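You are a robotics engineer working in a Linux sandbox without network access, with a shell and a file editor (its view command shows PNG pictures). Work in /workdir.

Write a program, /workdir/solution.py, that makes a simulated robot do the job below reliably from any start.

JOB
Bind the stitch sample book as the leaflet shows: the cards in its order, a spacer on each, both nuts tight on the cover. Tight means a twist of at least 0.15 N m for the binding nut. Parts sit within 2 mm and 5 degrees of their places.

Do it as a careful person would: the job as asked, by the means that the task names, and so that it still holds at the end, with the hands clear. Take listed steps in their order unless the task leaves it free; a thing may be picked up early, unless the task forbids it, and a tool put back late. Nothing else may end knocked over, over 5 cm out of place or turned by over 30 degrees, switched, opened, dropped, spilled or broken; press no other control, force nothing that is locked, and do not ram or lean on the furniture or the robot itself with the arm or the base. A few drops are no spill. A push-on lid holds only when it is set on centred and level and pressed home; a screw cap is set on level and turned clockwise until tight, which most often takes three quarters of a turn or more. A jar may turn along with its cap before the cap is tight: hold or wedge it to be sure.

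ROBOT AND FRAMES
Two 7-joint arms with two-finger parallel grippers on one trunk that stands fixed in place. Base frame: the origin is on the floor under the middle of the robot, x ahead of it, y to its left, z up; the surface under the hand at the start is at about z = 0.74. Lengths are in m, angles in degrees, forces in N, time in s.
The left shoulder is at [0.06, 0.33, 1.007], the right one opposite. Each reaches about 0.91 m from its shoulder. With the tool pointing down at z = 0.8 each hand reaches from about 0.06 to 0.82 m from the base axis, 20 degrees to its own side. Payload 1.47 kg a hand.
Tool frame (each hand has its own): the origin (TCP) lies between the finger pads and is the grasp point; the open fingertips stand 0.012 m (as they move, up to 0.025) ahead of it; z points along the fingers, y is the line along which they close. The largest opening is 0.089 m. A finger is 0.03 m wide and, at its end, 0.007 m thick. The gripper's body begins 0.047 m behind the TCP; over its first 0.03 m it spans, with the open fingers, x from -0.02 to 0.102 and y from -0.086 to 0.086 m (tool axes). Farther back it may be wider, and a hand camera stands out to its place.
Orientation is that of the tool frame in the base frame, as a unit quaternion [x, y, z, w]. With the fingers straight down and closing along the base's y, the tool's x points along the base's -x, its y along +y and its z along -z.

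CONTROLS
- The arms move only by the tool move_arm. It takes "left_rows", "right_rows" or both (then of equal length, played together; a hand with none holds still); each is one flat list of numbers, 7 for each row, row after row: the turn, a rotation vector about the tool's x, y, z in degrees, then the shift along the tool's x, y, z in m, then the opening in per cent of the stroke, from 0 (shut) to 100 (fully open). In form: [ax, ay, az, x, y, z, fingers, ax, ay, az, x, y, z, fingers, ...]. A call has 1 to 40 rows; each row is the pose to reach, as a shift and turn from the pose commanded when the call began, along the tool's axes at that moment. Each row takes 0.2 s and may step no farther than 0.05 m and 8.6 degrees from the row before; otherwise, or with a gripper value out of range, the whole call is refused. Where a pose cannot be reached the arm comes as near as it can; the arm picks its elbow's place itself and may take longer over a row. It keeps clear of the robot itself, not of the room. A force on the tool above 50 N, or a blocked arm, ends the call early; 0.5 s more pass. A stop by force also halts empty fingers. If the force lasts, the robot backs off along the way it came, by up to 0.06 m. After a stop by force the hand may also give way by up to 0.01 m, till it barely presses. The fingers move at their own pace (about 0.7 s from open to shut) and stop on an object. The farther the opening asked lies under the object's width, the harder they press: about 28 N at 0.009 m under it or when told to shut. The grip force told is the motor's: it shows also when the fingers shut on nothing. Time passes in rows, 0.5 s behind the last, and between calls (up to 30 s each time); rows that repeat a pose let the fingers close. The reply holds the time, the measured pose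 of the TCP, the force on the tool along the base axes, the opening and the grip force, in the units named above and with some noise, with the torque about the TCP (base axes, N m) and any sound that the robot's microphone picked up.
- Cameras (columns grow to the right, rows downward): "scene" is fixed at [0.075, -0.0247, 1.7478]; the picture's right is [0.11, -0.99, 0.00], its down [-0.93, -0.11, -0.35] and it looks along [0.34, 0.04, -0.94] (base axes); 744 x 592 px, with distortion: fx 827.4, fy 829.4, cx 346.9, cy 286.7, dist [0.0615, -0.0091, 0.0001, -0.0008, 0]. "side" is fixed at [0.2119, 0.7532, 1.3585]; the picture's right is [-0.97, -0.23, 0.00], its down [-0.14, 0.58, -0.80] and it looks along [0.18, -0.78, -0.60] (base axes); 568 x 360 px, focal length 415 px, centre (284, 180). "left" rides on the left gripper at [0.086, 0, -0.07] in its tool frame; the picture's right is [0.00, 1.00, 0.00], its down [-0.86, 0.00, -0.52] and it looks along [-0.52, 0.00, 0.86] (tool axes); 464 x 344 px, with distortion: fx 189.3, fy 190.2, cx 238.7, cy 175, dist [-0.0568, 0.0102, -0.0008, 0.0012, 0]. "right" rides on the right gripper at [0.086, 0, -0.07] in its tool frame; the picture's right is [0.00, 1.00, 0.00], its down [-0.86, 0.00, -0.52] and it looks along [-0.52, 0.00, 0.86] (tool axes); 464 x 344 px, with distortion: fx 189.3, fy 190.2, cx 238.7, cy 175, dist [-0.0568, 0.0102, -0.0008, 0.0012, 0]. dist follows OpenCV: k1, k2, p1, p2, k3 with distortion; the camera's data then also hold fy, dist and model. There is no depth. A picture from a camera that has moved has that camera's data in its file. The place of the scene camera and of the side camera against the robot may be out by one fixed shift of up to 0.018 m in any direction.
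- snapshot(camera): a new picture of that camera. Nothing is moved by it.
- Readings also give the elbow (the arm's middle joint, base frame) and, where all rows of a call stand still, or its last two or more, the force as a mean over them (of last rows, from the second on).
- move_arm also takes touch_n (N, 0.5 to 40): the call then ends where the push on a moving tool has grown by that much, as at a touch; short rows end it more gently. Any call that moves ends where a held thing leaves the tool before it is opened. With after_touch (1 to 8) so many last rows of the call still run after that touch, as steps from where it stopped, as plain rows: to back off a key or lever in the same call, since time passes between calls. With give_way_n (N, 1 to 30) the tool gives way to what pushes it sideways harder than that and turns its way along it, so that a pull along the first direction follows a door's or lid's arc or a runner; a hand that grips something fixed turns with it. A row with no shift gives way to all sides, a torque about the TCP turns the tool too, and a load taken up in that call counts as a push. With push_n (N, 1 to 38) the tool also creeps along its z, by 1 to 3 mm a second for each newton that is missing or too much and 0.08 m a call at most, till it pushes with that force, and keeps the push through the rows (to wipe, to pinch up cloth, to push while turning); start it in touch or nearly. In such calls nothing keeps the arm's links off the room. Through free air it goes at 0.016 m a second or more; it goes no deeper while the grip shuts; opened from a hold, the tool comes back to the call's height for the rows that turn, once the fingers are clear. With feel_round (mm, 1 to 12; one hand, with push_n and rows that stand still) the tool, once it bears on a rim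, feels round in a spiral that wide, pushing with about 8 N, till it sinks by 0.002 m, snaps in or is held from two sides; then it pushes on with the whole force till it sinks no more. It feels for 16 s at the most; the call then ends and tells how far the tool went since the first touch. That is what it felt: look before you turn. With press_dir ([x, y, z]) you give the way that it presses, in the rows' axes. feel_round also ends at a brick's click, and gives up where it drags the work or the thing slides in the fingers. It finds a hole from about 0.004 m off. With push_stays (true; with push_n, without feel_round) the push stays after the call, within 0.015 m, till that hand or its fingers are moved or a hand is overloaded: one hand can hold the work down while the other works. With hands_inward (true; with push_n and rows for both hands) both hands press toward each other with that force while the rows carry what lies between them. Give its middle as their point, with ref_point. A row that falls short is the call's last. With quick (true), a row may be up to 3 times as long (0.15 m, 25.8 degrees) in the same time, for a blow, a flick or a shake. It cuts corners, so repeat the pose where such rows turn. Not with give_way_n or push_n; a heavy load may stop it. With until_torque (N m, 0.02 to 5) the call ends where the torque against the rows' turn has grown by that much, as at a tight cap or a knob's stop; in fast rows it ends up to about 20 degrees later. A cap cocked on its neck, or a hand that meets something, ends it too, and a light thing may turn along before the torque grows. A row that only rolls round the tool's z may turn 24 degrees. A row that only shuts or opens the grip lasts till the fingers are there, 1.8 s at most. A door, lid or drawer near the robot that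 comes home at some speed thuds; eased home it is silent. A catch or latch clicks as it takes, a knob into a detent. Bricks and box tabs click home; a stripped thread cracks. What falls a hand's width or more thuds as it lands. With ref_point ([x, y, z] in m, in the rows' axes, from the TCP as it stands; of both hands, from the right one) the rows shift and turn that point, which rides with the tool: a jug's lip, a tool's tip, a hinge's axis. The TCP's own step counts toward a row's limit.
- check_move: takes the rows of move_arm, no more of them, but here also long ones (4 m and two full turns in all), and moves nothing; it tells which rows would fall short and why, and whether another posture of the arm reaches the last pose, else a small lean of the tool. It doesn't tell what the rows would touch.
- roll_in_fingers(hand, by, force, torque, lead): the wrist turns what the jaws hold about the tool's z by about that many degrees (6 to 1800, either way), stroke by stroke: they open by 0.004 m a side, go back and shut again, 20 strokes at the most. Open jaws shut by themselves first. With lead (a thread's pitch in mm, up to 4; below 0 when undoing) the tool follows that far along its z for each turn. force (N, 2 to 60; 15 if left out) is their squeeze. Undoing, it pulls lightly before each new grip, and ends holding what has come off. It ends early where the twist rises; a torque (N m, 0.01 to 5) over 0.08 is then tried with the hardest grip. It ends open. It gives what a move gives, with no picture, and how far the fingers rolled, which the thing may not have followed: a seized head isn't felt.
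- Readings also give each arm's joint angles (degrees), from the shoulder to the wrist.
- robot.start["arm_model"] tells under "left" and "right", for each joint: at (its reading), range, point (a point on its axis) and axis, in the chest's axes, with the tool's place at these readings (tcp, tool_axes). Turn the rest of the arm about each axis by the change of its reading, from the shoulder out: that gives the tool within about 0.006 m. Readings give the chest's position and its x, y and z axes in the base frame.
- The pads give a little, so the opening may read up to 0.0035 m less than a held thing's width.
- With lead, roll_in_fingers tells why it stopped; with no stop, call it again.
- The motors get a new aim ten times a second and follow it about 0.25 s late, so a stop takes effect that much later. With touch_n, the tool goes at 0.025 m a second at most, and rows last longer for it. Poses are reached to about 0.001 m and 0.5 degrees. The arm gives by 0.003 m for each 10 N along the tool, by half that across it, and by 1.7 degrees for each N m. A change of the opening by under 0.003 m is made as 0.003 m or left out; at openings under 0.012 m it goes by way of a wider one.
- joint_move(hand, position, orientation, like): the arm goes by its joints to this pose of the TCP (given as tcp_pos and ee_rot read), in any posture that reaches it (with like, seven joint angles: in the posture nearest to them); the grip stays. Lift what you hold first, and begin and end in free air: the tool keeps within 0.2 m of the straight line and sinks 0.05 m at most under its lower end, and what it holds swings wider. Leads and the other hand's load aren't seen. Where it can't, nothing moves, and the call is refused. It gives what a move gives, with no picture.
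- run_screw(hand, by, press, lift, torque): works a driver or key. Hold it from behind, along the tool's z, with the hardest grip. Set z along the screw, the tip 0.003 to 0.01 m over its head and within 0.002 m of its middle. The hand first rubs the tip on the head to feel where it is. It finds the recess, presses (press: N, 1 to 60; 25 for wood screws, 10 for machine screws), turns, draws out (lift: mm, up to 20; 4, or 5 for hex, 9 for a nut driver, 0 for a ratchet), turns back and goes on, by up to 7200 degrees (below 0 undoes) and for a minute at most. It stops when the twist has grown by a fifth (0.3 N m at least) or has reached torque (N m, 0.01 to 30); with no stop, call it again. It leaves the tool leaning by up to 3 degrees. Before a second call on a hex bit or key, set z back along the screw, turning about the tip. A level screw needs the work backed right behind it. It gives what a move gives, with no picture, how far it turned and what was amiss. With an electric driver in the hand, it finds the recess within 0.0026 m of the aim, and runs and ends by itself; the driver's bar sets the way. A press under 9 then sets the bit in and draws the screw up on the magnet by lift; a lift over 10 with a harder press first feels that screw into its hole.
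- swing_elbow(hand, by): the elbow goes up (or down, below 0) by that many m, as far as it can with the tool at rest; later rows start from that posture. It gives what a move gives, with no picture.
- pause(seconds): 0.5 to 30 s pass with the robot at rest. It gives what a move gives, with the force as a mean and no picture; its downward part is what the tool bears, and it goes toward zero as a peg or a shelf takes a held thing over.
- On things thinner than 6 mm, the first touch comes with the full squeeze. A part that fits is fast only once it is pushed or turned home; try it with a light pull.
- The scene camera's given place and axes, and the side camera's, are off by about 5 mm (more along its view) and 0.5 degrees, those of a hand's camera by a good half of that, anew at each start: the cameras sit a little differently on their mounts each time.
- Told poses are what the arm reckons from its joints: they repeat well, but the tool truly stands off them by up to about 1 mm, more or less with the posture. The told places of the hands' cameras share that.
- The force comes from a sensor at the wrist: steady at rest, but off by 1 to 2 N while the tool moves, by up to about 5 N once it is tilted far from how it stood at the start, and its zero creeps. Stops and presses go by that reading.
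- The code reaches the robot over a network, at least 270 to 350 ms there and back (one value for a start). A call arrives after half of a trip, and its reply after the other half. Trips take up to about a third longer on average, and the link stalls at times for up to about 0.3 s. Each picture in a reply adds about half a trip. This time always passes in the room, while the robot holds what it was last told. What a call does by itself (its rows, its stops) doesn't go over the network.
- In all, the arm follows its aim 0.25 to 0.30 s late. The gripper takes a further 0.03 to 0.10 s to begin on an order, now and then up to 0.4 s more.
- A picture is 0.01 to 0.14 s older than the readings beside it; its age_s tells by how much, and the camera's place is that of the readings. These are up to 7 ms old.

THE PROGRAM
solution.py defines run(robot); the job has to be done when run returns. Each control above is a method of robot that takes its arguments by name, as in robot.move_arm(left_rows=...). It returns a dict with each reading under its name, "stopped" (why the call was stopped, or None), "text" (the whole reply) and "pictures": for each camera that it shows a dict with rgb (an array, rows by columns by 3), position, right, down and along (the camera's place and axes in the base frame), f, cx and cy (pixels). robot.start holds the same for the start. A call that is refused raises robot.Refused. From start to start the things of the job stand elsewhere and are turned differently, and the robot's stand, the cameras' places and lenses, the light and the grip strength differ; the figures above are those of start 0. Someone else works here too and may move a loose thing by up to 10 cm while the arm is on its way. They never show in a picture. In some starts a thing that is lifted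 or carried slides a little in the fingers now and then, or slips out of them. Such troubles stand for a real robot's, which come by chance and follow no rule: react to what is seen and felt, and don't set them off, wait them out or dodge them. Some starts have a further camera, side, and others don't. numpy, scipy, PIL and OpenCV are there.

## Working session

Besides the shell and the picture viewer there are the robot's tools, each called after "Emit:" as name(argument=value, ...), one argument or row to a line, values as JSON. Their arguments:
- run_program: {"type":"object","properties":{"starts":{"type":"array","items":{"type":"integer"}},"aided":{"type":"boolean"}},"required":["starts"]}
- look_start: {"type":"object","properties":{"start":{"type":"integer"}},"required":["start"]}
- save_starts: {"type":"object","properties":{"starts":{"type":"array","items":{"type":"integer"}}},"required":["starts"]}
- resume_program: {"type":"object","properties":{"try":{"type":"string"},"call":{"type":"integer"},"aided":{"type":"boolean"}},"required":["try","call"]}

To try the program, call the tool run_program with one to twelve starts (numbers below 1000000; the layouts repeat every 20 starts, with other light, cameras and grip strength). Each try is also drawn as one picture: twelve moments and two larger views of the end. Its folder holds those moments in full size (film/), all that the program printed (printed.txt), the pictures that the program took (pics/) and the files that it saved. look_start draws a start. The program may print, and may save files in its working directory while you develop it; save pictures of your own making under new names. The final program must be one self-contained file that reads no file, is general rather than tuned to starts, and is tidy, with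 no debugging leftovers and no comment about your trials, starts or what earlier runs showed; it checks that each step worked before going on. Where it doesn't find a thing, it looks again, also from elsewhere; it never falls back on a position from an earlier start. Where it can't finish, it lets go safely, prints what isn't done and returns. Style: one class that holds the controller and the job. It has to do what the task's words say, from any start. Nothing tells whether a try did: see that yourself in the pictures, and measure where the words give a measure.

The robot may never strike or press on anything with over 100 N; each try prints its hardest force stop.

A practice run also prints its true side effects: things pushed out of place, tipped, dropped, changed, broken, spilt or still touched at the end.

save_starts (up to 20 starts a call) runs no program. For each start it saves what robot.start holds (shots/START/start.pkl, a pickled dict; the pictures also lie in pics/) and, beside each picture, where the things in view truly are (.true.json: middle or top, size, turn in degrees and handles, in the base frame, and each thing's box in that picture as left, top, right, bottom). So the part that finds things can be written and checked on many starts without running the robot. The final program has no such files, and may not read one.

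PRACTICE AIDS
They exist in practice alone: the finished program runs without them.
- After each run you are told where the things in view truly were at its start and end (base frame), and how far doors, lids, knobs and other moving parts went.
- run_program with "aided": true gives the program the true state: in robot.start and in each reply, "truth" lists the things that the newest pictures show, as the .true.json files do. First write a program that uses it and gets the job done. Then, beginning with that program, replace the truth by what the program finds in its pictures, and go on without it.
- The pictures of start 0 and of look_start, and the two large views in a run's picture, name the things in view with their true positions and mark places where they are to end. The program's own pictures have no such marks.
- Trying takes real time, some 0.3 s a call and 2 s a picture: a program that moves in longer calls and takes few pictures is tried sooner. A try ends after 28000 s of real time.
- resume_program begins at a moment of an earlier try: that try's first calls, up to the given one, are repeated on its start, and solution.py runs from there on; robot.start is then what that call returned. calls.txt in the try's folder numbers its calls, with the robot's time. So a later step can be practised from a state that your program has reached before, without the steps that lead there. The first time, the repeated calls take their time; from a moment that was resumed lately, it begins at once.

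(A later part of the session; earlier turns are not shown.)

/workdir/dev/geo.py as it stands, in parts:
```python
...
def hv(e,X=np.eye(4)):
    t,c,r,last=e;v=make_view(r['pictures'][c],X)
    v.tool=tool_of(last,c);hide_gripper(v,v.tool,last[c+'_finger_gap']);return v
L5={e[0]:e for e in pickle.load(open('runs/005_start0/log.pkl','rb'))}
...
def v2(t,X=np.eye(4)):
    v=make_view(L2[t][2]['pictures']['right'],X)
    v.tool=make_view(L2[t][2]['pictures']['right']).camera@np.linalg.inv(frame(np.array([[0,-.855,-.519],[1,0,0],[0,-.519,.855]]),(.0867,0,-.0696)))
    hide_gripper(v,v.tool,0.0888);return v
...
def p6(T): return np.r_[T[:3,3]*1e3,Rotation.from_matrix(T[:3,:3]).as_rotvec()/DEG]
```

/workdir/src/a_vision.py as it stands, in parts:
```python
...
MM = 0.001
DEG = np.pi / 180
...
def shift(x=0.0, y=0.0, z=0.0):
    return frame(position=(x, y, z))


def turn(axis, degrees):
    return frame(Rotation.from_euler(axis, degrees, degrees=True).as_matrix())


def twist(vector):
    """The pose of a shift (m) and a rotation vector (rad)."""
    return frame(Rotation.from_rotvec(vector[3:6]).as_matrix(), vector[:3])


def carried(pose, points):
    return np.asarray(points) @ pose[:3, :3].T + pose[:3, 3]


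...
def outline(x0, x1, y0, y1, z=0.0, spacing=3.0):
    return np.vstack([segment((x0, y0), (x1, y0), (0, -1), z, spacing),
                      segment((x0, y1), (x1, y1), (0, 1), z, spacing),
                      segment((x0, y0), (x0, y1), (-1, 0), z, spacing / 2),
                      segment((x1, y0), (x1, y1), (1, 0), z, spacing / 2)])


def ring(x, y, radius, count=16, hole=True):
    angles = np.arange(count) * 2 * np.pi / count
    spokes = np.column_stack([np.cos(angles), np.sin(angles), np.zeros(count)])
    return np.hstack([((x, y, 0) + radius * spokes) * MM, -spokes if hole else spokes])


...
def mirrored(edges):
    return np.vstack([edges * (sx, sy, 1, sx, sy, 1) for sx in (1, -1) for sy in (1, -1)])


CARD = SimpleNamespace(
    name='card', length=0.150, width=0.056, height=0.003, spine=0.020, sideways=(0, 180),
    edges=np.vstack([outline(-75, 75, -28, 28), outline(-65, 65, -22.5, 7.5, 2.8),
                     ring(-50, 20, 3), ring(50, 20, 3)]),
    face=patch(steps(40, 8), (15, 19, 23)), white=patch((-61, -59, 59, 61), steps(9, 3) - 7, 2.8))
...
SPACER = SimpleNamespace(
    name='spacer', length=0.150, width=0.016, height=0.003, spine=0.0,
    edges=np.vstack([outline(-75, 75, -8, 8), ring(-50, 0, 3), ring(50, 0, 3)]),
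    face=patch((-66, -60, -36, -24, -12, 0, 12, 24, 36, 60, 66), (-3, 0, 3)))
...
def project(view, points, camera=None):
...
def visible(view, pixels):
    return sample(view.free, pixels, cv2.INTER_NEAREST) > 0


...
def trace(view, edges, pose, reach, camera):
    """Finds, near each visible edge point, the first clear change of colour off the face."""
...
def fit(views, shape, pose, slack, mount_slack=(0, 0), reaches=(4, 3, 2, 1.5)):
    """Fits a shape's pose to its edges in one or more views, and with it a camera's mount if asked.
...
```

```bash
cd /workdir; ls; ls src dev runs v | head -100; cat src/a_vision.py
```

```text
dev
pics
runs
shots
solution.py
src
start0
v
dev:
ba0.py
cal0.pkl
crop.py
dump.py
g1.py
geo.py
logsheet.py
mont.py
o1.py
o2.py
probe_lib.py
sheet.py
vis.py

runs:
002_start0
003_start0
004_start0
005_start0
006_start0

src:
a_vision.py

v:
a.png
leaf.png
m_scene_0.png
m_scene_12.png
m_scene_18.png
m_scene_6.png
m_side_0.png
m_side_18.png
m_side_9.png
"""Binds the stitch sample book: cards and spacers onto the posts, then the cover and two nuts.

Poses are 4x4 matrices. A flat part's frame lies in the middle of its top face, with x along
its length and y toward its holes. The tool frame is the robot's own.
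"""
import itertools
from types import SimpleNamespace

import cv2
import numpy as np
from scipy.optimize import linear_sum_assignment
from scipy.spatial.transform import Rotation

MM = 0.001
DEG = np.pi / 180


# ---------------------------------------------------------------- poses

def frame(rotation=np.eye(3), position=(0, 0, 0)):
    pose = np.eye(4)
    pose[:3, :3], pose[:3, 3] = rotation, position
    return pose


def shift(x=0.0, y=0.0, z=0.0):
    return frame(position=(x, y, z))


def turn(axis, degrees):
    return frame(Rotation.from_euler(axis, degrees, degrees=True).as_matrix())


def twist(vector):
    """The pose of a shift (m) and a rotation vector (rad)."""
    return frame(Rotation.from_rotvec(vector[3:6]).as_matrix(), vector[:3])


def carried(pose, points):
    return np.asarray(points) @ pose[:3, :3].T + pose[:3, 3]


def yaw_of(pose):
    return np.arctan2(pose[1, 0], pose[0, 0]) / DEG


def tilt_of(pose):
    return np.arccos(min(1.0, abs(pose[2, 2]))) / DEG


def levelled(pose):
    return shift(*pose[:3, 3]) @ turn('z', yaw_of(pose))


def wrapped(degrees):
    return (degrees + 180) % 360 - 180


def apart(first, second):
    """The level distance between two poses."""
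    return float(np.linalg.norm(first[:2, 3] - second[:2, 3]))


def variations(pose, x=(0,), y=(0,), z=(0,), roll=(0,), pitch=(0,), yaw=(0,)):
    """The pose with every mix of these shifts (mm) and turns (degrees) along its own axes."""
    grid = np.array(list(itertools.product(x, y, z, roll, pitch, yaw)), float)
    changes = np.tile(np.eye(4), (len(grid), 1, 1))
    changes[:, :3, :3] = Rotation.from_rotvec(grid[:, 3:] * DEG).as_matrix()
    changes[:, :3, 3] = grid[:, :3] * MM
    return pose @ changes


def steps(limit, step):
    count = int(round(limit / step))
    return np.arange(-count, count + 1) * step


# ---------------------------------------------------------------- shapes
# An edge point is a row of six numbers: its place, and the direction that leads off its face.

def segment(start, end, outward, z=0.0, spacing=3.0):
    start, end = np.array(start, float), np.array(end, float)
    length = np.linalg.norm(end - start)
    along = np.linspace(2, length - 2, max(2, int(length / spacing))) / length
    return np.array([[*(start + share * (end - start)) * MM, z * MM, *outward, 0] for share in along])


def outline(x0, x1, y0, y1, z=0.0, spacing=3.0):
    return np.vstack([segment((x0, y0), (x1, y0), (0, -1), z, spacing),
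                      segment((x0, y1), (x1, y1), (0, 1), z, spacing),
                      segment((x0, y0), (x0, y1), (-1, 0), z, spacing / 2),
                      segment((x1, y0), (x1, y1), (1, 0), z, spacing / 2)])


def ring(x, y, radius, count=16, hole=True):
    angles = np.arange(count) * 2 * np.pi / count
    spokes = np.column_stack([np.cos(angles), np.sin(angles), np.zeros(count)])
    return np.hstack([((x, y, 0) + radius * spokes) * MM, -spokes if hole else spokes])


def patch(xs, ys, z=0.0):
    return np.array(list(itertools.product(xs, ys, [z])), float) * MM


def mirrored(edges):
    return np.vstack([edges * (sx, sy, 1, sx, sy, 1) for sx in (1, -1) for sy in (1, -1)])


CARD = SimpleNamespace(
    name='card', length=0.150, width=0.056, height=0.003, spine=0.020, sideways=(0, 180),
    edges=np.vstack([outline(-75, 75, -28, 28), outline(-65, 65, -22.5, 7.5, 2.8),
                     ring(-50, 20, 3), ring(50, 20, 3)]),
    face=patch(steps(40, 8), (15, 19, 23)), white=patch((-61, -59, 59, 61), steps(9, 3) - 7, 2.8))
COVER = SimpleNamespace(
    name='front cover', length=0.150, width=0.056, height=0.003, spine=0.020,
    edges=np.vstack([outline(-75, 75, -28, 28), outline(-50, 50, -20, 2), ring(-50, 20, 3), ring(50, 20, 3)]),
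    face=patch(steps(40, 8), (10, 16, 22)), white=patch((-47, -46, 46, 47), steps(6, 3) - 9))
SPACER = SimpleNamespace(
    name='spacer', length=0.150, width=0.016, height=0.003, spine=0.0,
    edges=np.vstack([outline(-75, 75, -8, 8), ring(-50, 0, 3), ring(50, 0, 3)]),
    face=patch((-66, -60, -36, -24, -12, 0, 12, 24, 36, 60, 66), (-3, 0, 3)))
NUT = SimpleNamespace(
    name='nut', length=0.024, width=0.024, height=0.013, spine=0.0,
    edges=np.vstack([ring(0, 0, 12, 40, hole=False), ring(0, 0, 2.5)]),
    face=ring(0, 0, 7)[:, :3])
JIG = SimpleNamespace(edges=mirrored(np.vstack([
    segment((84.5, 16.5), (84.5, 37.5), (1, 0), 1, 2), segment((63.5, 37.5), (84.5, 37.5), (0, 1), 1, 2),
    segment((77.5, 16.5), (77.5, 30.5), (-1, 0), 1, 2), segment((63.5, 30.5), (77.5, 30.5), (0, -1), 1, 2)])))
BACK = SimpleNamespace(
    name='back cover', length=0.154, width=0.060, height=0.003, spine=0.020,
    edges=np.vstack([segment((-60, side * 30), (60, side * 30), (0, side)) for side in (1, -1)]
                    + [segment((side * 77, -14), (side * 77, 14), (side, 0)) for side in (1, -1)] + [JIG.edges]),
    face=patch(steps(64, 8), (-12, -4, 4, 12)))


# ---------------------------------------------------------------- pictures

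def project(view, points, camera=None):
    camera = view.camera if camera is None else camera
    local = (np.asarray(points) - camera[:3, 3]) @ camera[:3, :3]
    depth = np.maximum(local[..., 2], 0.002)
    x, y = np.clip(local[..., 0] / depth, -2, 2), np.clip(local[..., 1] / depth, -2, 2)
    k1, k2, p1, p2, k3 = view.distortion
    r = x * x + y * y
    gain = 1 + r * (k1 + r * (k2 + r * k3))
    bent = [x * gain + 2 * p1 * x * y + p2 * (r + 2 * x * x), y * gain + p1 * (r + 2 * y * y) + 2 * p2 * x * y]
    return np.stack(bent, -1) * view.focal + view.centre


def sample(image, pixels, method=cv2.INTER_CUBIC):
    flat = pixels.reshape(len(pixels), -1, 2).astype(np.float32)
    values = cv2.remap(image, flat, None, method, borderMode=cv2.BORDER_CONSTANT)
    return values.reshape(pixels.shape[:-1] + image.shape[2:])


def visible(view, pixels):
    return sample(view.free, pixels, cv2.INTER_NEAREST) > 0


def hide(view, corners):
    """Marks what lies behind a convex body as not to be looked at."""
    hull = cv2.convexHull(np.round(project(view, corners)).astype(np.int32))
    cv2.fillConvexPoly(view.free, hull, 0)
    cv2.polylines(view.free, [hull], True, 0, 4)


def make_view(picture, mount_error=np.eye(4)):
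    axes = Rotation.from_matrix(np.column_stack([picture['right'], picture['down'], picture['along']]))
    rgb = np.asarray(picture['rgb'], np.float32)
    free = np.zeros(rgb.shape[:2], np.uint8)
    free[4:-4, 4:-4] = 1
    return SimpleNamespace(
        rgb=rgb, free=free, camera=frame(axes.as_matrix(), picture['position']) @ mount_error, maps={},
        focal=np.array([picture['f'], picture.get('fy', picture['f'])]),
        centre=np.array([picture['cx'], picture['cy']]), distortion=np.array(picture.get('dist', np.zeros(5))))


def colour_at(view, points):
    """The median log colour at these points, or None where too few of them show."""
    pixels = project(view, points)
    pixels = pixels[visible(view, pixels)]
    if len(pixels) < 4:
        return None
    return np.log(np.maximum(np.median(sample(view.rgb, pixels), 0), 0) + 4)


def tint(log_colour):
    """Red against green and yellow against blue, whatever the brightness."""
    red, green, blue = np.moveaxis(log_colour, -1, 0)
    return np.stack([(red - green) / 2 ** 0.5, (red + green - 2 * blue) / 6 ** 0.5], -1)


def rectify(view, plane, xs, ys):
    """The picture laid onto a plane's grid (rows follow ys), and where it shows anything."""
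    grid = np.stack(np.meshgrid(xs, ys, [0.0]), -1)[:, :, 0]
    pixels = project(view, carried(plane, grid))
    return np.maximum(sample(view.rgb, pixels, cv2.INTER_LINEAR), 0), visible(view, pixels)


def edge_maps(rgb, free, spread):
    """For each of eight directions, how clearly (0 to 1) the colour changes across it nearby."""
    smooth = cv2.GaussianBlur(np.log(rgb + 25), (0, 0), 0.9)
    gx, gy = (cv2.Sobel(smooth, cv2.CV_32F, *order, scale=0.125) for order in ((1, 0), (0, 1)))
    xx, xy, yy = (gx * gx).sum(2), (gx * gy).sum(2), (gy * gy).sum(2)
    angles = np.arange(8) * np.pi / 8
    across = [np.sqrt(np.maximum(xx * c * c + 2 * xy * c * s + yy * s * s, 0))
              for c, s in zip(np.cos(angles), np.sin(angles))]
    free = cv2.erode(free.astype(np.uint8), np.ones((5, 5), np.uint8))
    maps = []
    for k in range(8):
        clear = np.maximum(across[k] - 1.5 * across[(k + 4) % 8] - 0.008, 0) * free
        clear = cv2.dilate((clear / (clear + 0.025)).astype(np.float32), np.ones((spread, spread), np.uint8))
        maps.append(cv2.GaussianBlur(clear, (0, 0), spread / 4))
    return np.array(maps)


def direction_bin(dx, dy):
    return np.round(np.arctan2(dy, dx) / (np.pi / 8)).astype(int) % 8


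def pixel_edges(view, points, normals, tangents, camera=None):
    """Edge points as pixels, with the unit direction in the picture that leads off the face."""
    pixels = project(view, points, camera)
    along = project(view, points + 1e-4 * tangents, camera) - pixels
    across = np.stack([-along[..., 1], along[..., 0]], -1) / (np.linalg.norm(along, axis=-1, keepdims=True) + 1e-12)
    side = ((project(view, points + 1e-4 * normals, camera) - pixels) * across).sum(-1, keepdims=True)
    return pixels, np.where(side < 0, -across, across)


def posed_edges(edges, poses):
    """Places, normals and tangents of edge points, for one pose or a stack of them."""
    axes = np.swapaxes(poses[..., :3, :3], -1, -2)
    tangents = np.cross((0, 0, 1), edges[:, 3:])
    return edges[:, :3] @ axes + poses[..., None, :3, 3], edges[:, 3:] @ axes, tangents @ axes


def likeliest(view, shape, poses, count=3, spread=3):
    """Those of many poses at which the shape's edges agree best with the picture."""
    if spread not in view.maps:
        view.maps[spread] = edge_maps(view.rgb, view.free, spread)
    edges = shape.edges[::max(1, len(shape.edges) // 70)]
    scores = []
    for some in np.array_split(poses, len(poses) // 2000 + 1):
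        pixels, across = pixel_edges(view, *posed_edges(edges, some))
        column, row = np.moveaxis(np.clip(np.round(pixels), 0, np.array(view.free.shape[::-1]) - 1).astype(int), -1, 0)
        hits = view.maps[spread][direction_bin(across[..., 0], across[..., 1]), row, column]
        scores.append(hits.sum(1) / np.maximum(view.free[row, column].sum(1), 0.6 * len(edges)))
    return poses[np.argsort(-np.concatenate(scores))[:count]]


def trace(view, edges, pose, reach, camera):
    """Finds, near each visible edge point, the first clear change of colour off the face."""
    pixels, across = pixel_edges(view, *posed_edges(edges, pose), camera)
    shown = visible(view, pixels - 2 * across) & visible(view, pixels + 2 * across)
    edges, pixels, across = edges[shown], pixels[shown], across[shown]
    if not len(edges):
        return SimpleNamespace(points=np.zeros((0, 3)), pixels=pixels, across=across, shown=0)
    offsets = steps(reach + 1, 0.25)
    along = across[:, ::-1] * (-1, 1)
    comb = offsets[:, None, None] * across[:, None, None] + steps(0.8, 0.8)[:, None] * along[:, None, None]
    profile = np.maximum(sample(view.rgb, pixels[:, None, None] + comb).mean(2), 0) ** GAMMA
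    slope = np.linalg.norm(profile[:, 4:] - profile[:, :-4], axis=2)
    before, middle, after = slope[:, :-2], slope[:, 1:-1], slope[:, 2:]
    peaks = middle * (middle > before) * (middle >= after)
    floor = np.maximum(0.45 * peaks.max(1), 0.045 * GAMMA * profile.mean((1, 2)))
    clear = peaks > floor[:, None]
    pick = np.arange(len(edges)), clear.argmax(1)
    bend = np.minimum(before[pick] - 2 * middle[pick] + after[pick], -1e-9)
    found = offsets[3:-3][pick[1]] + 0.25 * np.clip(0.5 * (before[pick] - after[pick]) / bend, -1, 1)
    keep = clear.any(1)
    return SimpleNamespace(points=edges[keep, :3], pixels=(pixels + found[:, None] * across)[keep],
                           across=across[keep], shown=len(edges))


def fit(views, shape, pose, slack, mount_slack=(0, 0), reaches=(4, 3, 2, 1.5)):
    """Fits a shape's pose to its edges in one or more views, and with it a camera's mount if asked.

    slack is how far the pose may be off: x, y, z in mm and roll, pitch, yaw in degrees.
    The result's support is the share of the visible edges that lie where the pose puts them.
    """
    scale = np.repeat([MM, DEG, MM, DEG], 3) * np.concatenate([slack, np.repeat(mount_slack, 3)])
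    loose = np.flatnonzero(scale)

    def poses(values):
        change = np.zeros(12)
        change[loose] = values * scale[loose]
        return pose @ twist(change[:6]), twist(change[6:])

    def misses(values):
        part, mount = poses(values)
        return np.concatenate([((project(view, carried(part, seen.points), view.camera @ mount) - seen.pixels)
                                * seen.across).sum(1) for view, seen in zip(views, traces)])

    values = np.zeros(len(loose))
    for reach in reaches:
        part, mount = poses(values)
        traces = [trace(view, shape.edges, part, reach, view.camera @ mount) for view in views]
        errors = misses(values)
        slopes = np.column_stack([(misses(values + 1e-3 * unit) - errors) / 1e-3 for unit in np.eye(len(loose))])
        change = np.zeros(len(loose))
        for width in reach * np.array([1, 0.5, 0.3, 0.2, 0.2, 0.2]):
            weighted = slopes.T * (2 / (1 + ((errors + slopes @ change) / width) ** 2))
            change = -np.linalg.solve(weighted @ slopes + np.eye(len(loose)), weighted @ errors + values)
        values = values + change
    part, mount = poses(values)
    shown = sum(seen.shown for seen in traces)
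    support = (np.abs(misses(values)) < 0.6).sum() / max(shown, 0.3 * len(shape.edges) * len(views))
    return SimpleNamespace(shape=shape, pose=part, mount=mount, support=support, misses=misses(values), traces=traces)


GAMMA = 1.0


def fingertip(gap):
    """How far the fingertips stand ahead of the TCP at an opening."""
    return float(np.sqrt(0.0564 ** 2 - (gap / 2 - 0.0087) ** 2) - 0.0314)


def box(xs, ys, zs):
    return np.array(list(itertools.product(xs, ys, zs)), float)


def hide_gripper(view, tool, gap):
    inner, tip = gap / 2, fingertip(gap)
    for side in (1, -1):
        for corners in (box((-0.016, 0.016), (inner, inner + 0.007), (tip - 0.06, tip)),
                        box((-0.016, 0.016), (inner, inner + 0.014), (tip - 0.06, tip - 0.018)),
                        np.vstack([box((-0.016, 0.016), (inner + 0.002, inner + 0.028), (tip - 0.06, tip - 0.04)),
                                   box((-0.016, 0.016), (0.008, 0.075), (-0.07,))])):
            hide(view, carried(tool, corners * (1, side, 1)))
    hide(view, carried(tool, box((-0.03, 0.03), (-0.05, 0.05), (-0.08, -0.059))))
```

```bash
cd /workdir; cat dev/geo.py dev/g1.py dev/probe_lib.py dev/vis.py
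```

```text
import sys,pickle;sys.path.insert(0,'src')
from a_vision import *
import a_vision as A
np.set_printoptions(precision=2,suppress=True,linewidth=150)
def tool_of(r,h): return frame(Rotation.from_quat(r[h+'_ee_rot']).as_matrix(),r[h+'_tcp_pos'])
def hv(e,X=np.eye(4)):
    t,c,r,last=e;v=make_view(r['pictures'][c],X)
    v.tool=tool_of(last,c);hide_gripper(v,v.tool,last[c+'_finger_gap']);return v
L5={e[0]:e for e in pickle.load(open('runs/005_start0/log.pkl','rb'))}
L6={e[0]:e for e in pickle.load(open('runs/006_start0/log.pkl','rb'))}
L2={e[0]:e for e in pickle.load(open('runs/002_start0/log.pkl','rb'))}
def v2(t,X=np.eye(4)):
    v=make_view(L2[t][2]['pictures']['right'],X)
    v.tool=make_view(L2[t][2]['pictures']['right']).camera@np.linalg.inv(frame(np.array([[0,-.855,-.519],[1,0,0],[0,-.519,.855]]),(.0867,0,-.0696)))
    hide_gripper(v,v.tool,0.0888);return v
def draw(v,fs,sc=2,crop=None):
    im=v.rgb.copy();im=255*(im/255)**.75;im[v.free==0]=im[v.free==0]*.6+(40,0,40)
    im=cv2.resize(np.clip(im,0,255).astype(np.uint8)[...,::-1],None,fx=sc,fy=sc,interpolation=cv2.INTER_CUBIC)
    for f in fs:
        for p in project(v,carried(f.pose,f.shape.edges[:,:3])): cv2.circle(im,tuple(np.round((p+.5)*sc-.5).astype(int)),0 if sc<2 else 1,(0,0,255),-1)
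    if crop: im=im[int(crop[2]*sc):int(crop[3]*sc),int(crop[0]*sc):int(crop[1]*sc)]
    return np.ascontiguousarray(im)
def p6(T): return np.r_[T[:3,3]*1e3,Rotation.from_matrix(T[:3,:3]).as_rotvec()/DEG]
from geo import *
bx,by=.448,.01
book=shift(bx+.075,by,.749)@turn('z',-90)
# hand-eye of the right hand from the spacers and the back cover
S=SimpleNamespace(edges=np.vstack([SPACER.edges+(0,0.055*k,0,0,0,0) for k in range(-2,3)]))
sp=shift(bx-.068,by,.758)
for g in (1.0,1.5,2.2):
    A.GAMMA=g
    f=fit([v2(t) for t in('book2','book3','book4','sp0','sp1','sp2')],S,sp,(2,2,.01,.2,.2,.3),(3,.4),(6,4,3,2,1.5,1.5))
    print(g,'support',f.support,'X',p6(f.mount),'pose',p6(np.linalg.inv(sp)@f.pose),'mad',np.median(abs(f.misses)))
    k=0
    for tr in f.traces:
        m=f.misses[k:k+len(tr.points)];k+=len(m);P=tr.points.copy();P[:,1]=(P[:,1]+.0275)%.055-.0275
        print('   long %.2f end %.2f hole %.2f'%tuple(np.median(m[s]) for s in (abs(P[:,1])>.0079,abs(P[:,0])>.0749,np.hypot(abs(P[:,0])-.05,P[:,1])<.004)))
A.GAMMA=1.0
X=f.mount
ims=[draw(v2('book4',X),[SimpleNamespace(shape=BACK,pose=book)],2.5,(110,370,40,330))]
for t,sh in(('card2_over',CARD),('sp2_over',SPACER)):
    v=hv(L5[t],X);g=v.tool@shift(0,0,fingertip(sh.width)-.0045)@turn('x',180)@turn('z',180)
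    f=fit([v],sh,g,(5,2,3,3,5,3));print(t,f.support,p6(np.linalg.inv(g)@f.pose));ims.append(draw(v,[f],2.5,(110,370,40,330)))
cv2.imwrite('v/a.png',np.hstack(ims))
import numpy as np, pickle, time
from scipy.spatial.transform import Rotation as Rot
def down(yaw):
    c,s=np.cos(np.radians(yaw)),np.sin(np.radians(yaw))
    return np.array([[c,s,0],[s,-c,0],[0,0,-1.]])
def tip(g): return 0.025-0.0564+np.sqrt(0.0564**2-(g/2-0.0087)**2)
class P:
    def __init__(s,robot):
        s.r=robot; s.last=robot.start; s.log=[]
        s.grip={h:s.last[h+'_finger_gap'] for h in('left','right')}
        s.cmd={h:s.pose(h) for h in('left','right')}
    def pose(s,h):
        return np.array(s.last[h+'_tcp_pos']),Rot.from_quat(s.last[h+'_ee_rot']).as_matrix()
    def go(s,h,p=None,R=None,g=None,step=0.04,hold=0,say=None,**k):
        if g is not None: s.grip[h]=g
        p0,R0=s.cmd[h]
        if R is None: R=R0
        p=p0 if p is None else np.array(p,float)
        d=R0.T@(p-p0); w=np.degrees(Rot.from_matrix(R0.T@R).as_rotvec())
        n=int(max(1,np.ceil(np.linalg.norm(d)/step),np.ceil(np.linalg.norm(w)/8)))
        out=[]
        for i in list(range(1,n+1))+[n]*hold:
            out+=list(w*i/n)+list(d*i/n)+[min(100,s.grip[h]/0.0888*100)]
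        s.last=s.r.move_arm(**{h+'_rows':[float(x) for x in out]},**k)
        q,Q=s.pose(h)
        if s.last['stopped']:
            t=np.clip((q-p0)@(p-p0)/max(1e-9,(p-p0)@(p-p0)),0,1); s.cmd[h]=(p0+t*(p-p0),R)
        elif 'push_n' in k: s.cmd[h]=(q,R)
        else: s.cmd[h]=(p+0.15*(q-p),Rot.from_rotvec(0.15*Rot.from_matrix(Q@R.T).as_rotvec()).as_matrix()@R)
        if say or s.last['stopped']: s.show(h,say,p)
        return s.last
    def show(s,h,say,p=None):
        q,Q=s.pose(h);r=s.last
        print(say,h[0],q,'' if p is None else np.round((q-p)*1e3,1),(r['stopped'] or '')[:70],r[h+'_wrist_force'],r[h+'_ft_torque'],r[h+'_finger_gap'],r[h+'_grip_force'],r['clock'],r.get('sound',''))
    def snap(s,c,tag=''):
        r=s.r.snapshot(camera=c); s.log.append((tag,c,dict(r),dict(s.last))); return r
    def save(s):
        pickle.dump(s.log,open('log.pkl','wb'))
import numpy as np, cv2, json, pickle
from scipy.spatial.transform import Rotation as Rot
def frame(R=np.eye(3),p=(0,0,0)):
    T=np.eye(4);T[:3,:3]=R;T[:3,3]=p;return T
def twist(v): return frame(Rot.from_rotvec(v[3:6]).as_matrix(),v[:3])
def rz(d): return Rot.from_euler('z',d,degrees=True).as_matrix()
def app(T,P): return np.asarray(P)@T[:3,:3].T+T[:3,3]
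def view(pic):
    R=Rot.from_matrix(np.column_stack([pic['right'],pic['down'],pic['along']])).as_matrix()
    return dict(rgb=np.asarray(pic['rgb'],np.float32),T=frame(R,pic['position']),f=np.array([pic['f'],pic.get('fy',pic['f'])]),c=np.array([pic['cx'],pic['cy']]),dist=np.array(pic.get('dist',[0]*5),float))
def load(path):
    d=json.load(open(path[:-4]+'.json')); d['rgb']=cv2.imread(path)[...,::-1]; return view(d)
def proj(v,P,T=None):
    T=v['T'] if T is None else T
    Q=(np.asarray(P)-T[:3,3])@T[:3,:3]
    z=np.maximum(Q[...,2],1e-3);x=Q[...,0]/z;y=Q[...,1]/z
    k1,k2,p1,p2,k3=v['dist'];r=x*x+y*y;g=1+r*(k1+r*(k2+r*k3))
    return np.stack([x*g+2*p1*x*y+p2*(r+2*x*x),y*g+p1*(r+2*y*y)+2*p2*x*y],-1)*v['f']+v['c']
def sample(im,uv):
    sh=uv.shape[:-1];m=uv.reshape(sh[0],-1,2).astype(np.float32)
    return cv2.remap(im,m,None,cv2.INTER_CUBIC,borderMode=cv2.BORDER_REPLICATE).reshape(*sh,-1)
def seek(v,P,Tn,reach,T=None):
    uv=proj(v,P,T);t=proj(v,P+1e-4*Tn,T)-uv;t/=np.linalg.norm(t,axis=1,keepdims=True)+1e-12
    n=np.column_stack([-t[:,1],t[:,0]])
    s=np.arange(-reach-1,reach+1.01,0.25)
    g=uv[:,None,None]+s[None,:,None,None]*n[:,None,None]+np.array([-.7,0,.7])[None,None,:,None]*t[:,None,None]
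    pr=sample(v['rgb'],g).mean(2)
    gr=np.linalg.norm(pr[:,4:]-pr[:,:-4],axis=2);s=s[2:-2]
    pk=(gr[:,1:-1]>=gr[:,2:])&(gr[:,1:-1]>gr[:,:-2])
    sc=gr[:,1:-1]*pk*np.exp(-.5*(s[1:-1]/reach)**2)
    k=sc.argmax(1)+1;i=np.arange(len(P))
    a,b,c=gr[i,k-1],gr[i,k],gr[i,k+1]
    off=s[k]+0.25*np.clip(0.5*(a-c)/np.minimum(a-2*b+c,-1e-6),-1,1)
    H,W=v['rgb'].shape[:2]
    ok=(sc.max(1)>4)&(uv[:,0]>4)&(uv[:,0]<W-5)&(uv[:,1]>4)&(uv[:,1]<H-5)
    return uv+off[:,None]*n,n,ok,b
def line(a,b,step=0.003,margin=0.002):
    a=np.array(a,float);b=np.array(b,float);L=np.linalg.norm(b-a);t=(b-a)/L
    s=np.linspace(margin,L-margin,max(2,int(L/step)));return a+s[:,None]*t,np.tile(t,(len(s),1))
def circle(c,r,n=16):
    a=np.arange(n)*2*np.pi/n;u=np.column_stack([np.cos(a),np.sin(a),0*a]);return np.array(c)+r*u,np.column_stack([-u[:,1],u[:,0],0*a])
def rect(x0,x1,y0,y1,z):
    c=[(x0,y0,z),(x1,y0,z),(x1,y1,z),(x0,y1,z)];return [line(c[i],c[(i+1)%4]) for i in range(4)]
def ortho(v,T,xr,yr,res,Tc=None):
    xs=np.arange(xr[0],xr[1],res);ys=np.arange(yr[1],yr[0],-res)
    X,Y=np.meshgrid(xs,ys);P=app(T,np.stack([X,Y,0*X],-1))
    return sample(v['rgb'],proj(v,P,Tc))
```

View /workdir/v/a.png

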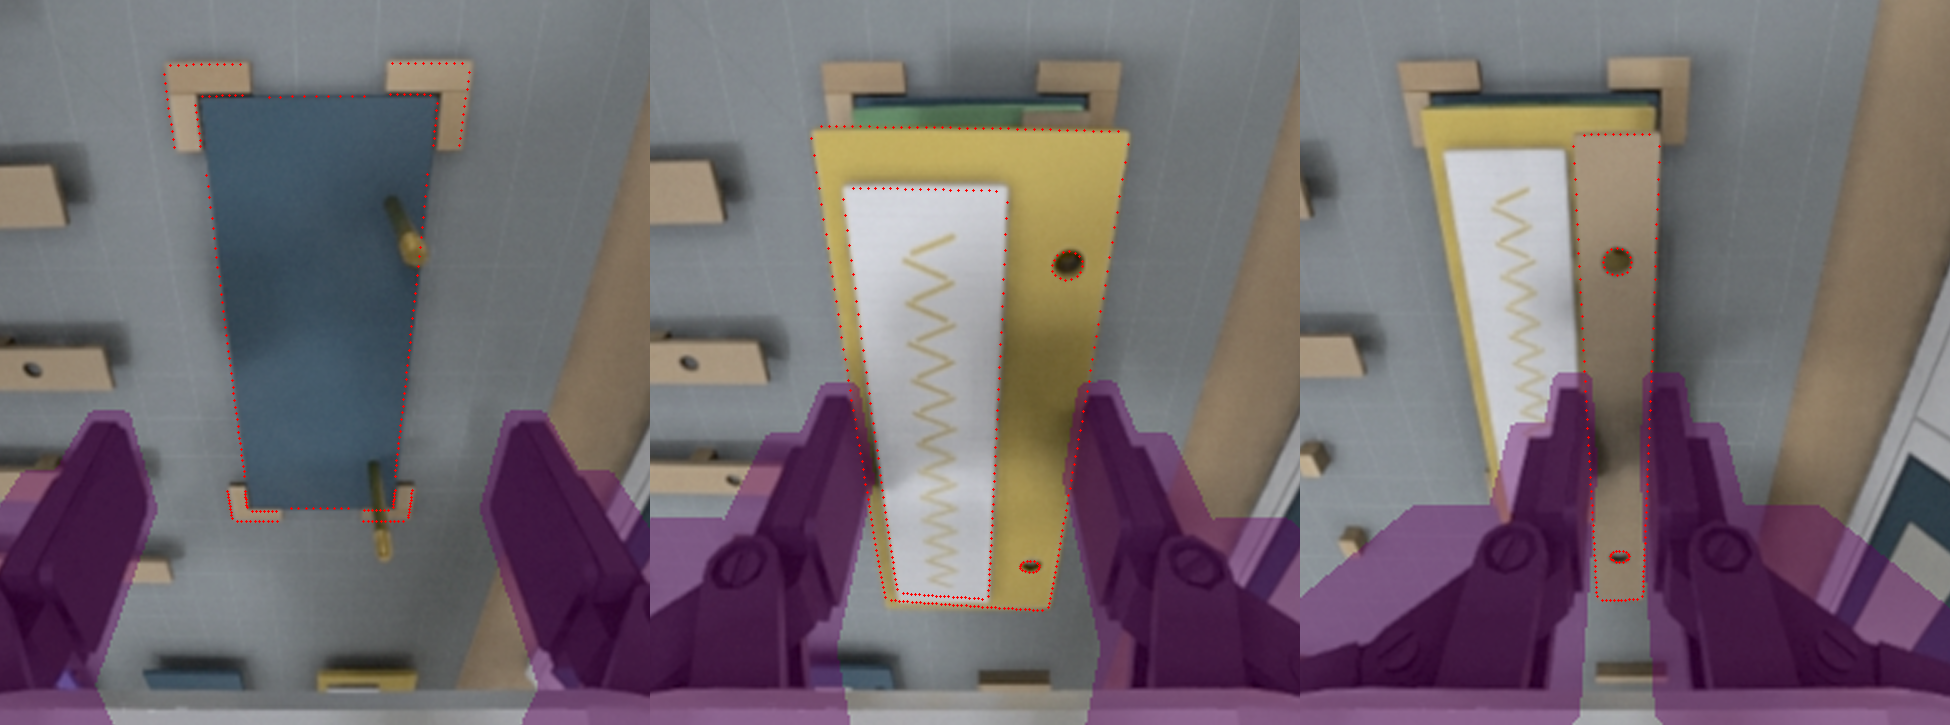

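```bash
cd /workdir; cat > dev/g2.py <<'EOF'
from geo import *
from scipy.optimize import least_squares
bx,by=.448,.01
book=shift(bx+.075,by,.749)@turn('z',-90)
S=SimpleNamespace(edges=np.vstack([SPACER.edges+(0,0.055*k,0,0,0,0) for k in range(-2,3)]))
sp=shift(bx-.068,by,.758)
f=fit([v2(t) for t in('book2','book3','book4','sp0','sp1','sp2')],S,sp,(2,2,.01,.2,.2,.3),(3,.4),(6,4,3,2,1.5,1.5))
X=f.mount
print(p6(X))
def dims(views,make,p0,pose,slack,n=5):
    p=np.array(p0,float);T=pose
    sl=np.array(slack)*np.repeat([MM,DEG],3)
    for it,reach in enumerate((4,3,2,2,1.5,1.5)):
        E=make(p);obs=[]
        for v in views:
            tag=np.hstack([E,np.arange(len(E))[:,None]])
            tr=trace(v,E,T,reach,v.camera)
            idx=[np.argmin(np.linalg.norm(E[:,:3]-q,axis=1)) for q in tr.points]
            obs.append((np.array(idx),tr))
        def res(x):
            E=make(x[6:]);TT=T@twist(x[:6]*sl)
            return np.concatenate([((project(v,carried(TT,E[i,:3]))-tr.pixels)*tr.across).sum(1) for v,(i,tr) in zip(views,obs)]+[x[:6]*.1])
        r=least_squares(res,np.r_[np.zeros(6),p],loss='cauchy',f_scale=max(.25,reach/6))
        T=T@twist(r.x[:6]*sl);p=r.x[6:]
    J=r.jac;sd=np.sqrt(np.diag(np.linalg.pinv(J.T@J)))*.25
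    print('dims',p,'sd',sd[6:],'pose',p6(np.linalg.inv(pose)@T),'mad',np.median(abs(r.fun)))
    return p,T
def seg(a,b,o,z,n):
    a=np.array(a,float);b=np.array(b,float);L=np.linalg.norm(b-a)
    return np.array([[*(a+s*(b-a))*MM,z*MM,*o,0] for s in np.linspace(2/L,1-2/L,n)])
def outl(x0,x1,y0,y1,z):
    return np.vstack([seg((x0,y0),(x1,y0),(0,-1),z,40),seg((x0,y1),(x1,y1),(0,1),z,40),seg((x0,y0),(x0,y1),(-1,0),z,20),seg((x1,y0),(x1,y1),(1,0),z,20)])
def card(p): return np.vstack([outline(-75,75,-28,28),ring(-50,20,3),ring(50,20,3),outl(-p[0],p[0],p[1],p[2],p[3])])
def cover(p): return np.vstack([outline(-75,75,-28,28),ring(-50,20,3),ring(50,20,3),outl(-p[0],p[0],p[1],p[2],p[3])])
def jig(p):
    xo,yo,xi,yi,xe,ye,z=p
    return mirrored(np.vstack([seg((xo,ye),(xo,yo),(1,0),z,10),seg((xe,yo),(xo,yo),(0,1),z,10),seg((xi,ye),(xi,yi),(-1,0),z,7),seg((xe,yi),(xi,yi),(0,-1),z,7),seg((xe,yi),(xe,yo),(-1,0),z,3),seg((xi,ye),(xo,ye),(0,-1),z,3)]))
if __name__=='__main__':
    dims([v2(t,X) for t in('book1','book2','book3','book4','sp0','sp1')],jig,(85,38,77.5,30.5,63.5,16.5,2),book,(1,1,.01,.01,.01,.3))
    for t in ('card1','card2','card3'):
        print(t,v2(t,X).tool[:3,3])
    for k,pos in ((0,(bx-.1,by-.285)),(2,(bx+.1,by-.285)),(5,(bx,by-.285))):
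        P=shift(*pos,.758)@turn('z',-90)
        vs=[v2(t,X) for t in('card1','card2','card3')]+[hv(L5['card%d_hover'%k],X)]
        vs=[v for v in vs if visible(v,project(v,carried(P,CARD.edges[:,:3]))).mean()>.5]
        print(k,len(vs))
        dims(vs,card,(65,-22.5,7.5,2.8) if k<5 else (50,-20,2,0),P,(1,1,.01,.01,.01,.3))
EOF
python3 dev/g2.py
```

```text
[ 1.17  0.   -0.74 -0.1   0.06  0.05]
dims [84.89 37.78 77.99 30.92 64.02 17.08  0.13] sd [0.03 0.03 0.03 0.04 0.05 0.05 0.05] pose [-0.11  0.5  -0.    0.11  0.05  0.06] mad 0.13654231505424988
card1 [ 0.35 -0.28  0.85]
card2 [ 0.35 -0.28  0.8 ]
card3 [ 0.55 -0.28  0.85]
0 3
dims [ 66.02 -22.94   6.9    2.75] sd [0.03 0.03 0.03 0.05] pose [ 0.65  0.62 -0.45  0.02 -0.13  0.04] mad 0.15968223810183893
2 3
dims [ 65.91 -22.87   6.77   2.68] sd [0.04 0.04 0.04 0.04] pose [ 0.45  0.6  -0.06  0.78  0.07  0.06] mad 0.12640056715948209
5 4
dims [ 50.23 -20.15   2.19   0.26] sd [0.03 0.03 0.03 0.04] pose [ 0.49  0.62 -0.22  0.07  0.08  0.05] mad 0.15861729042136807
```

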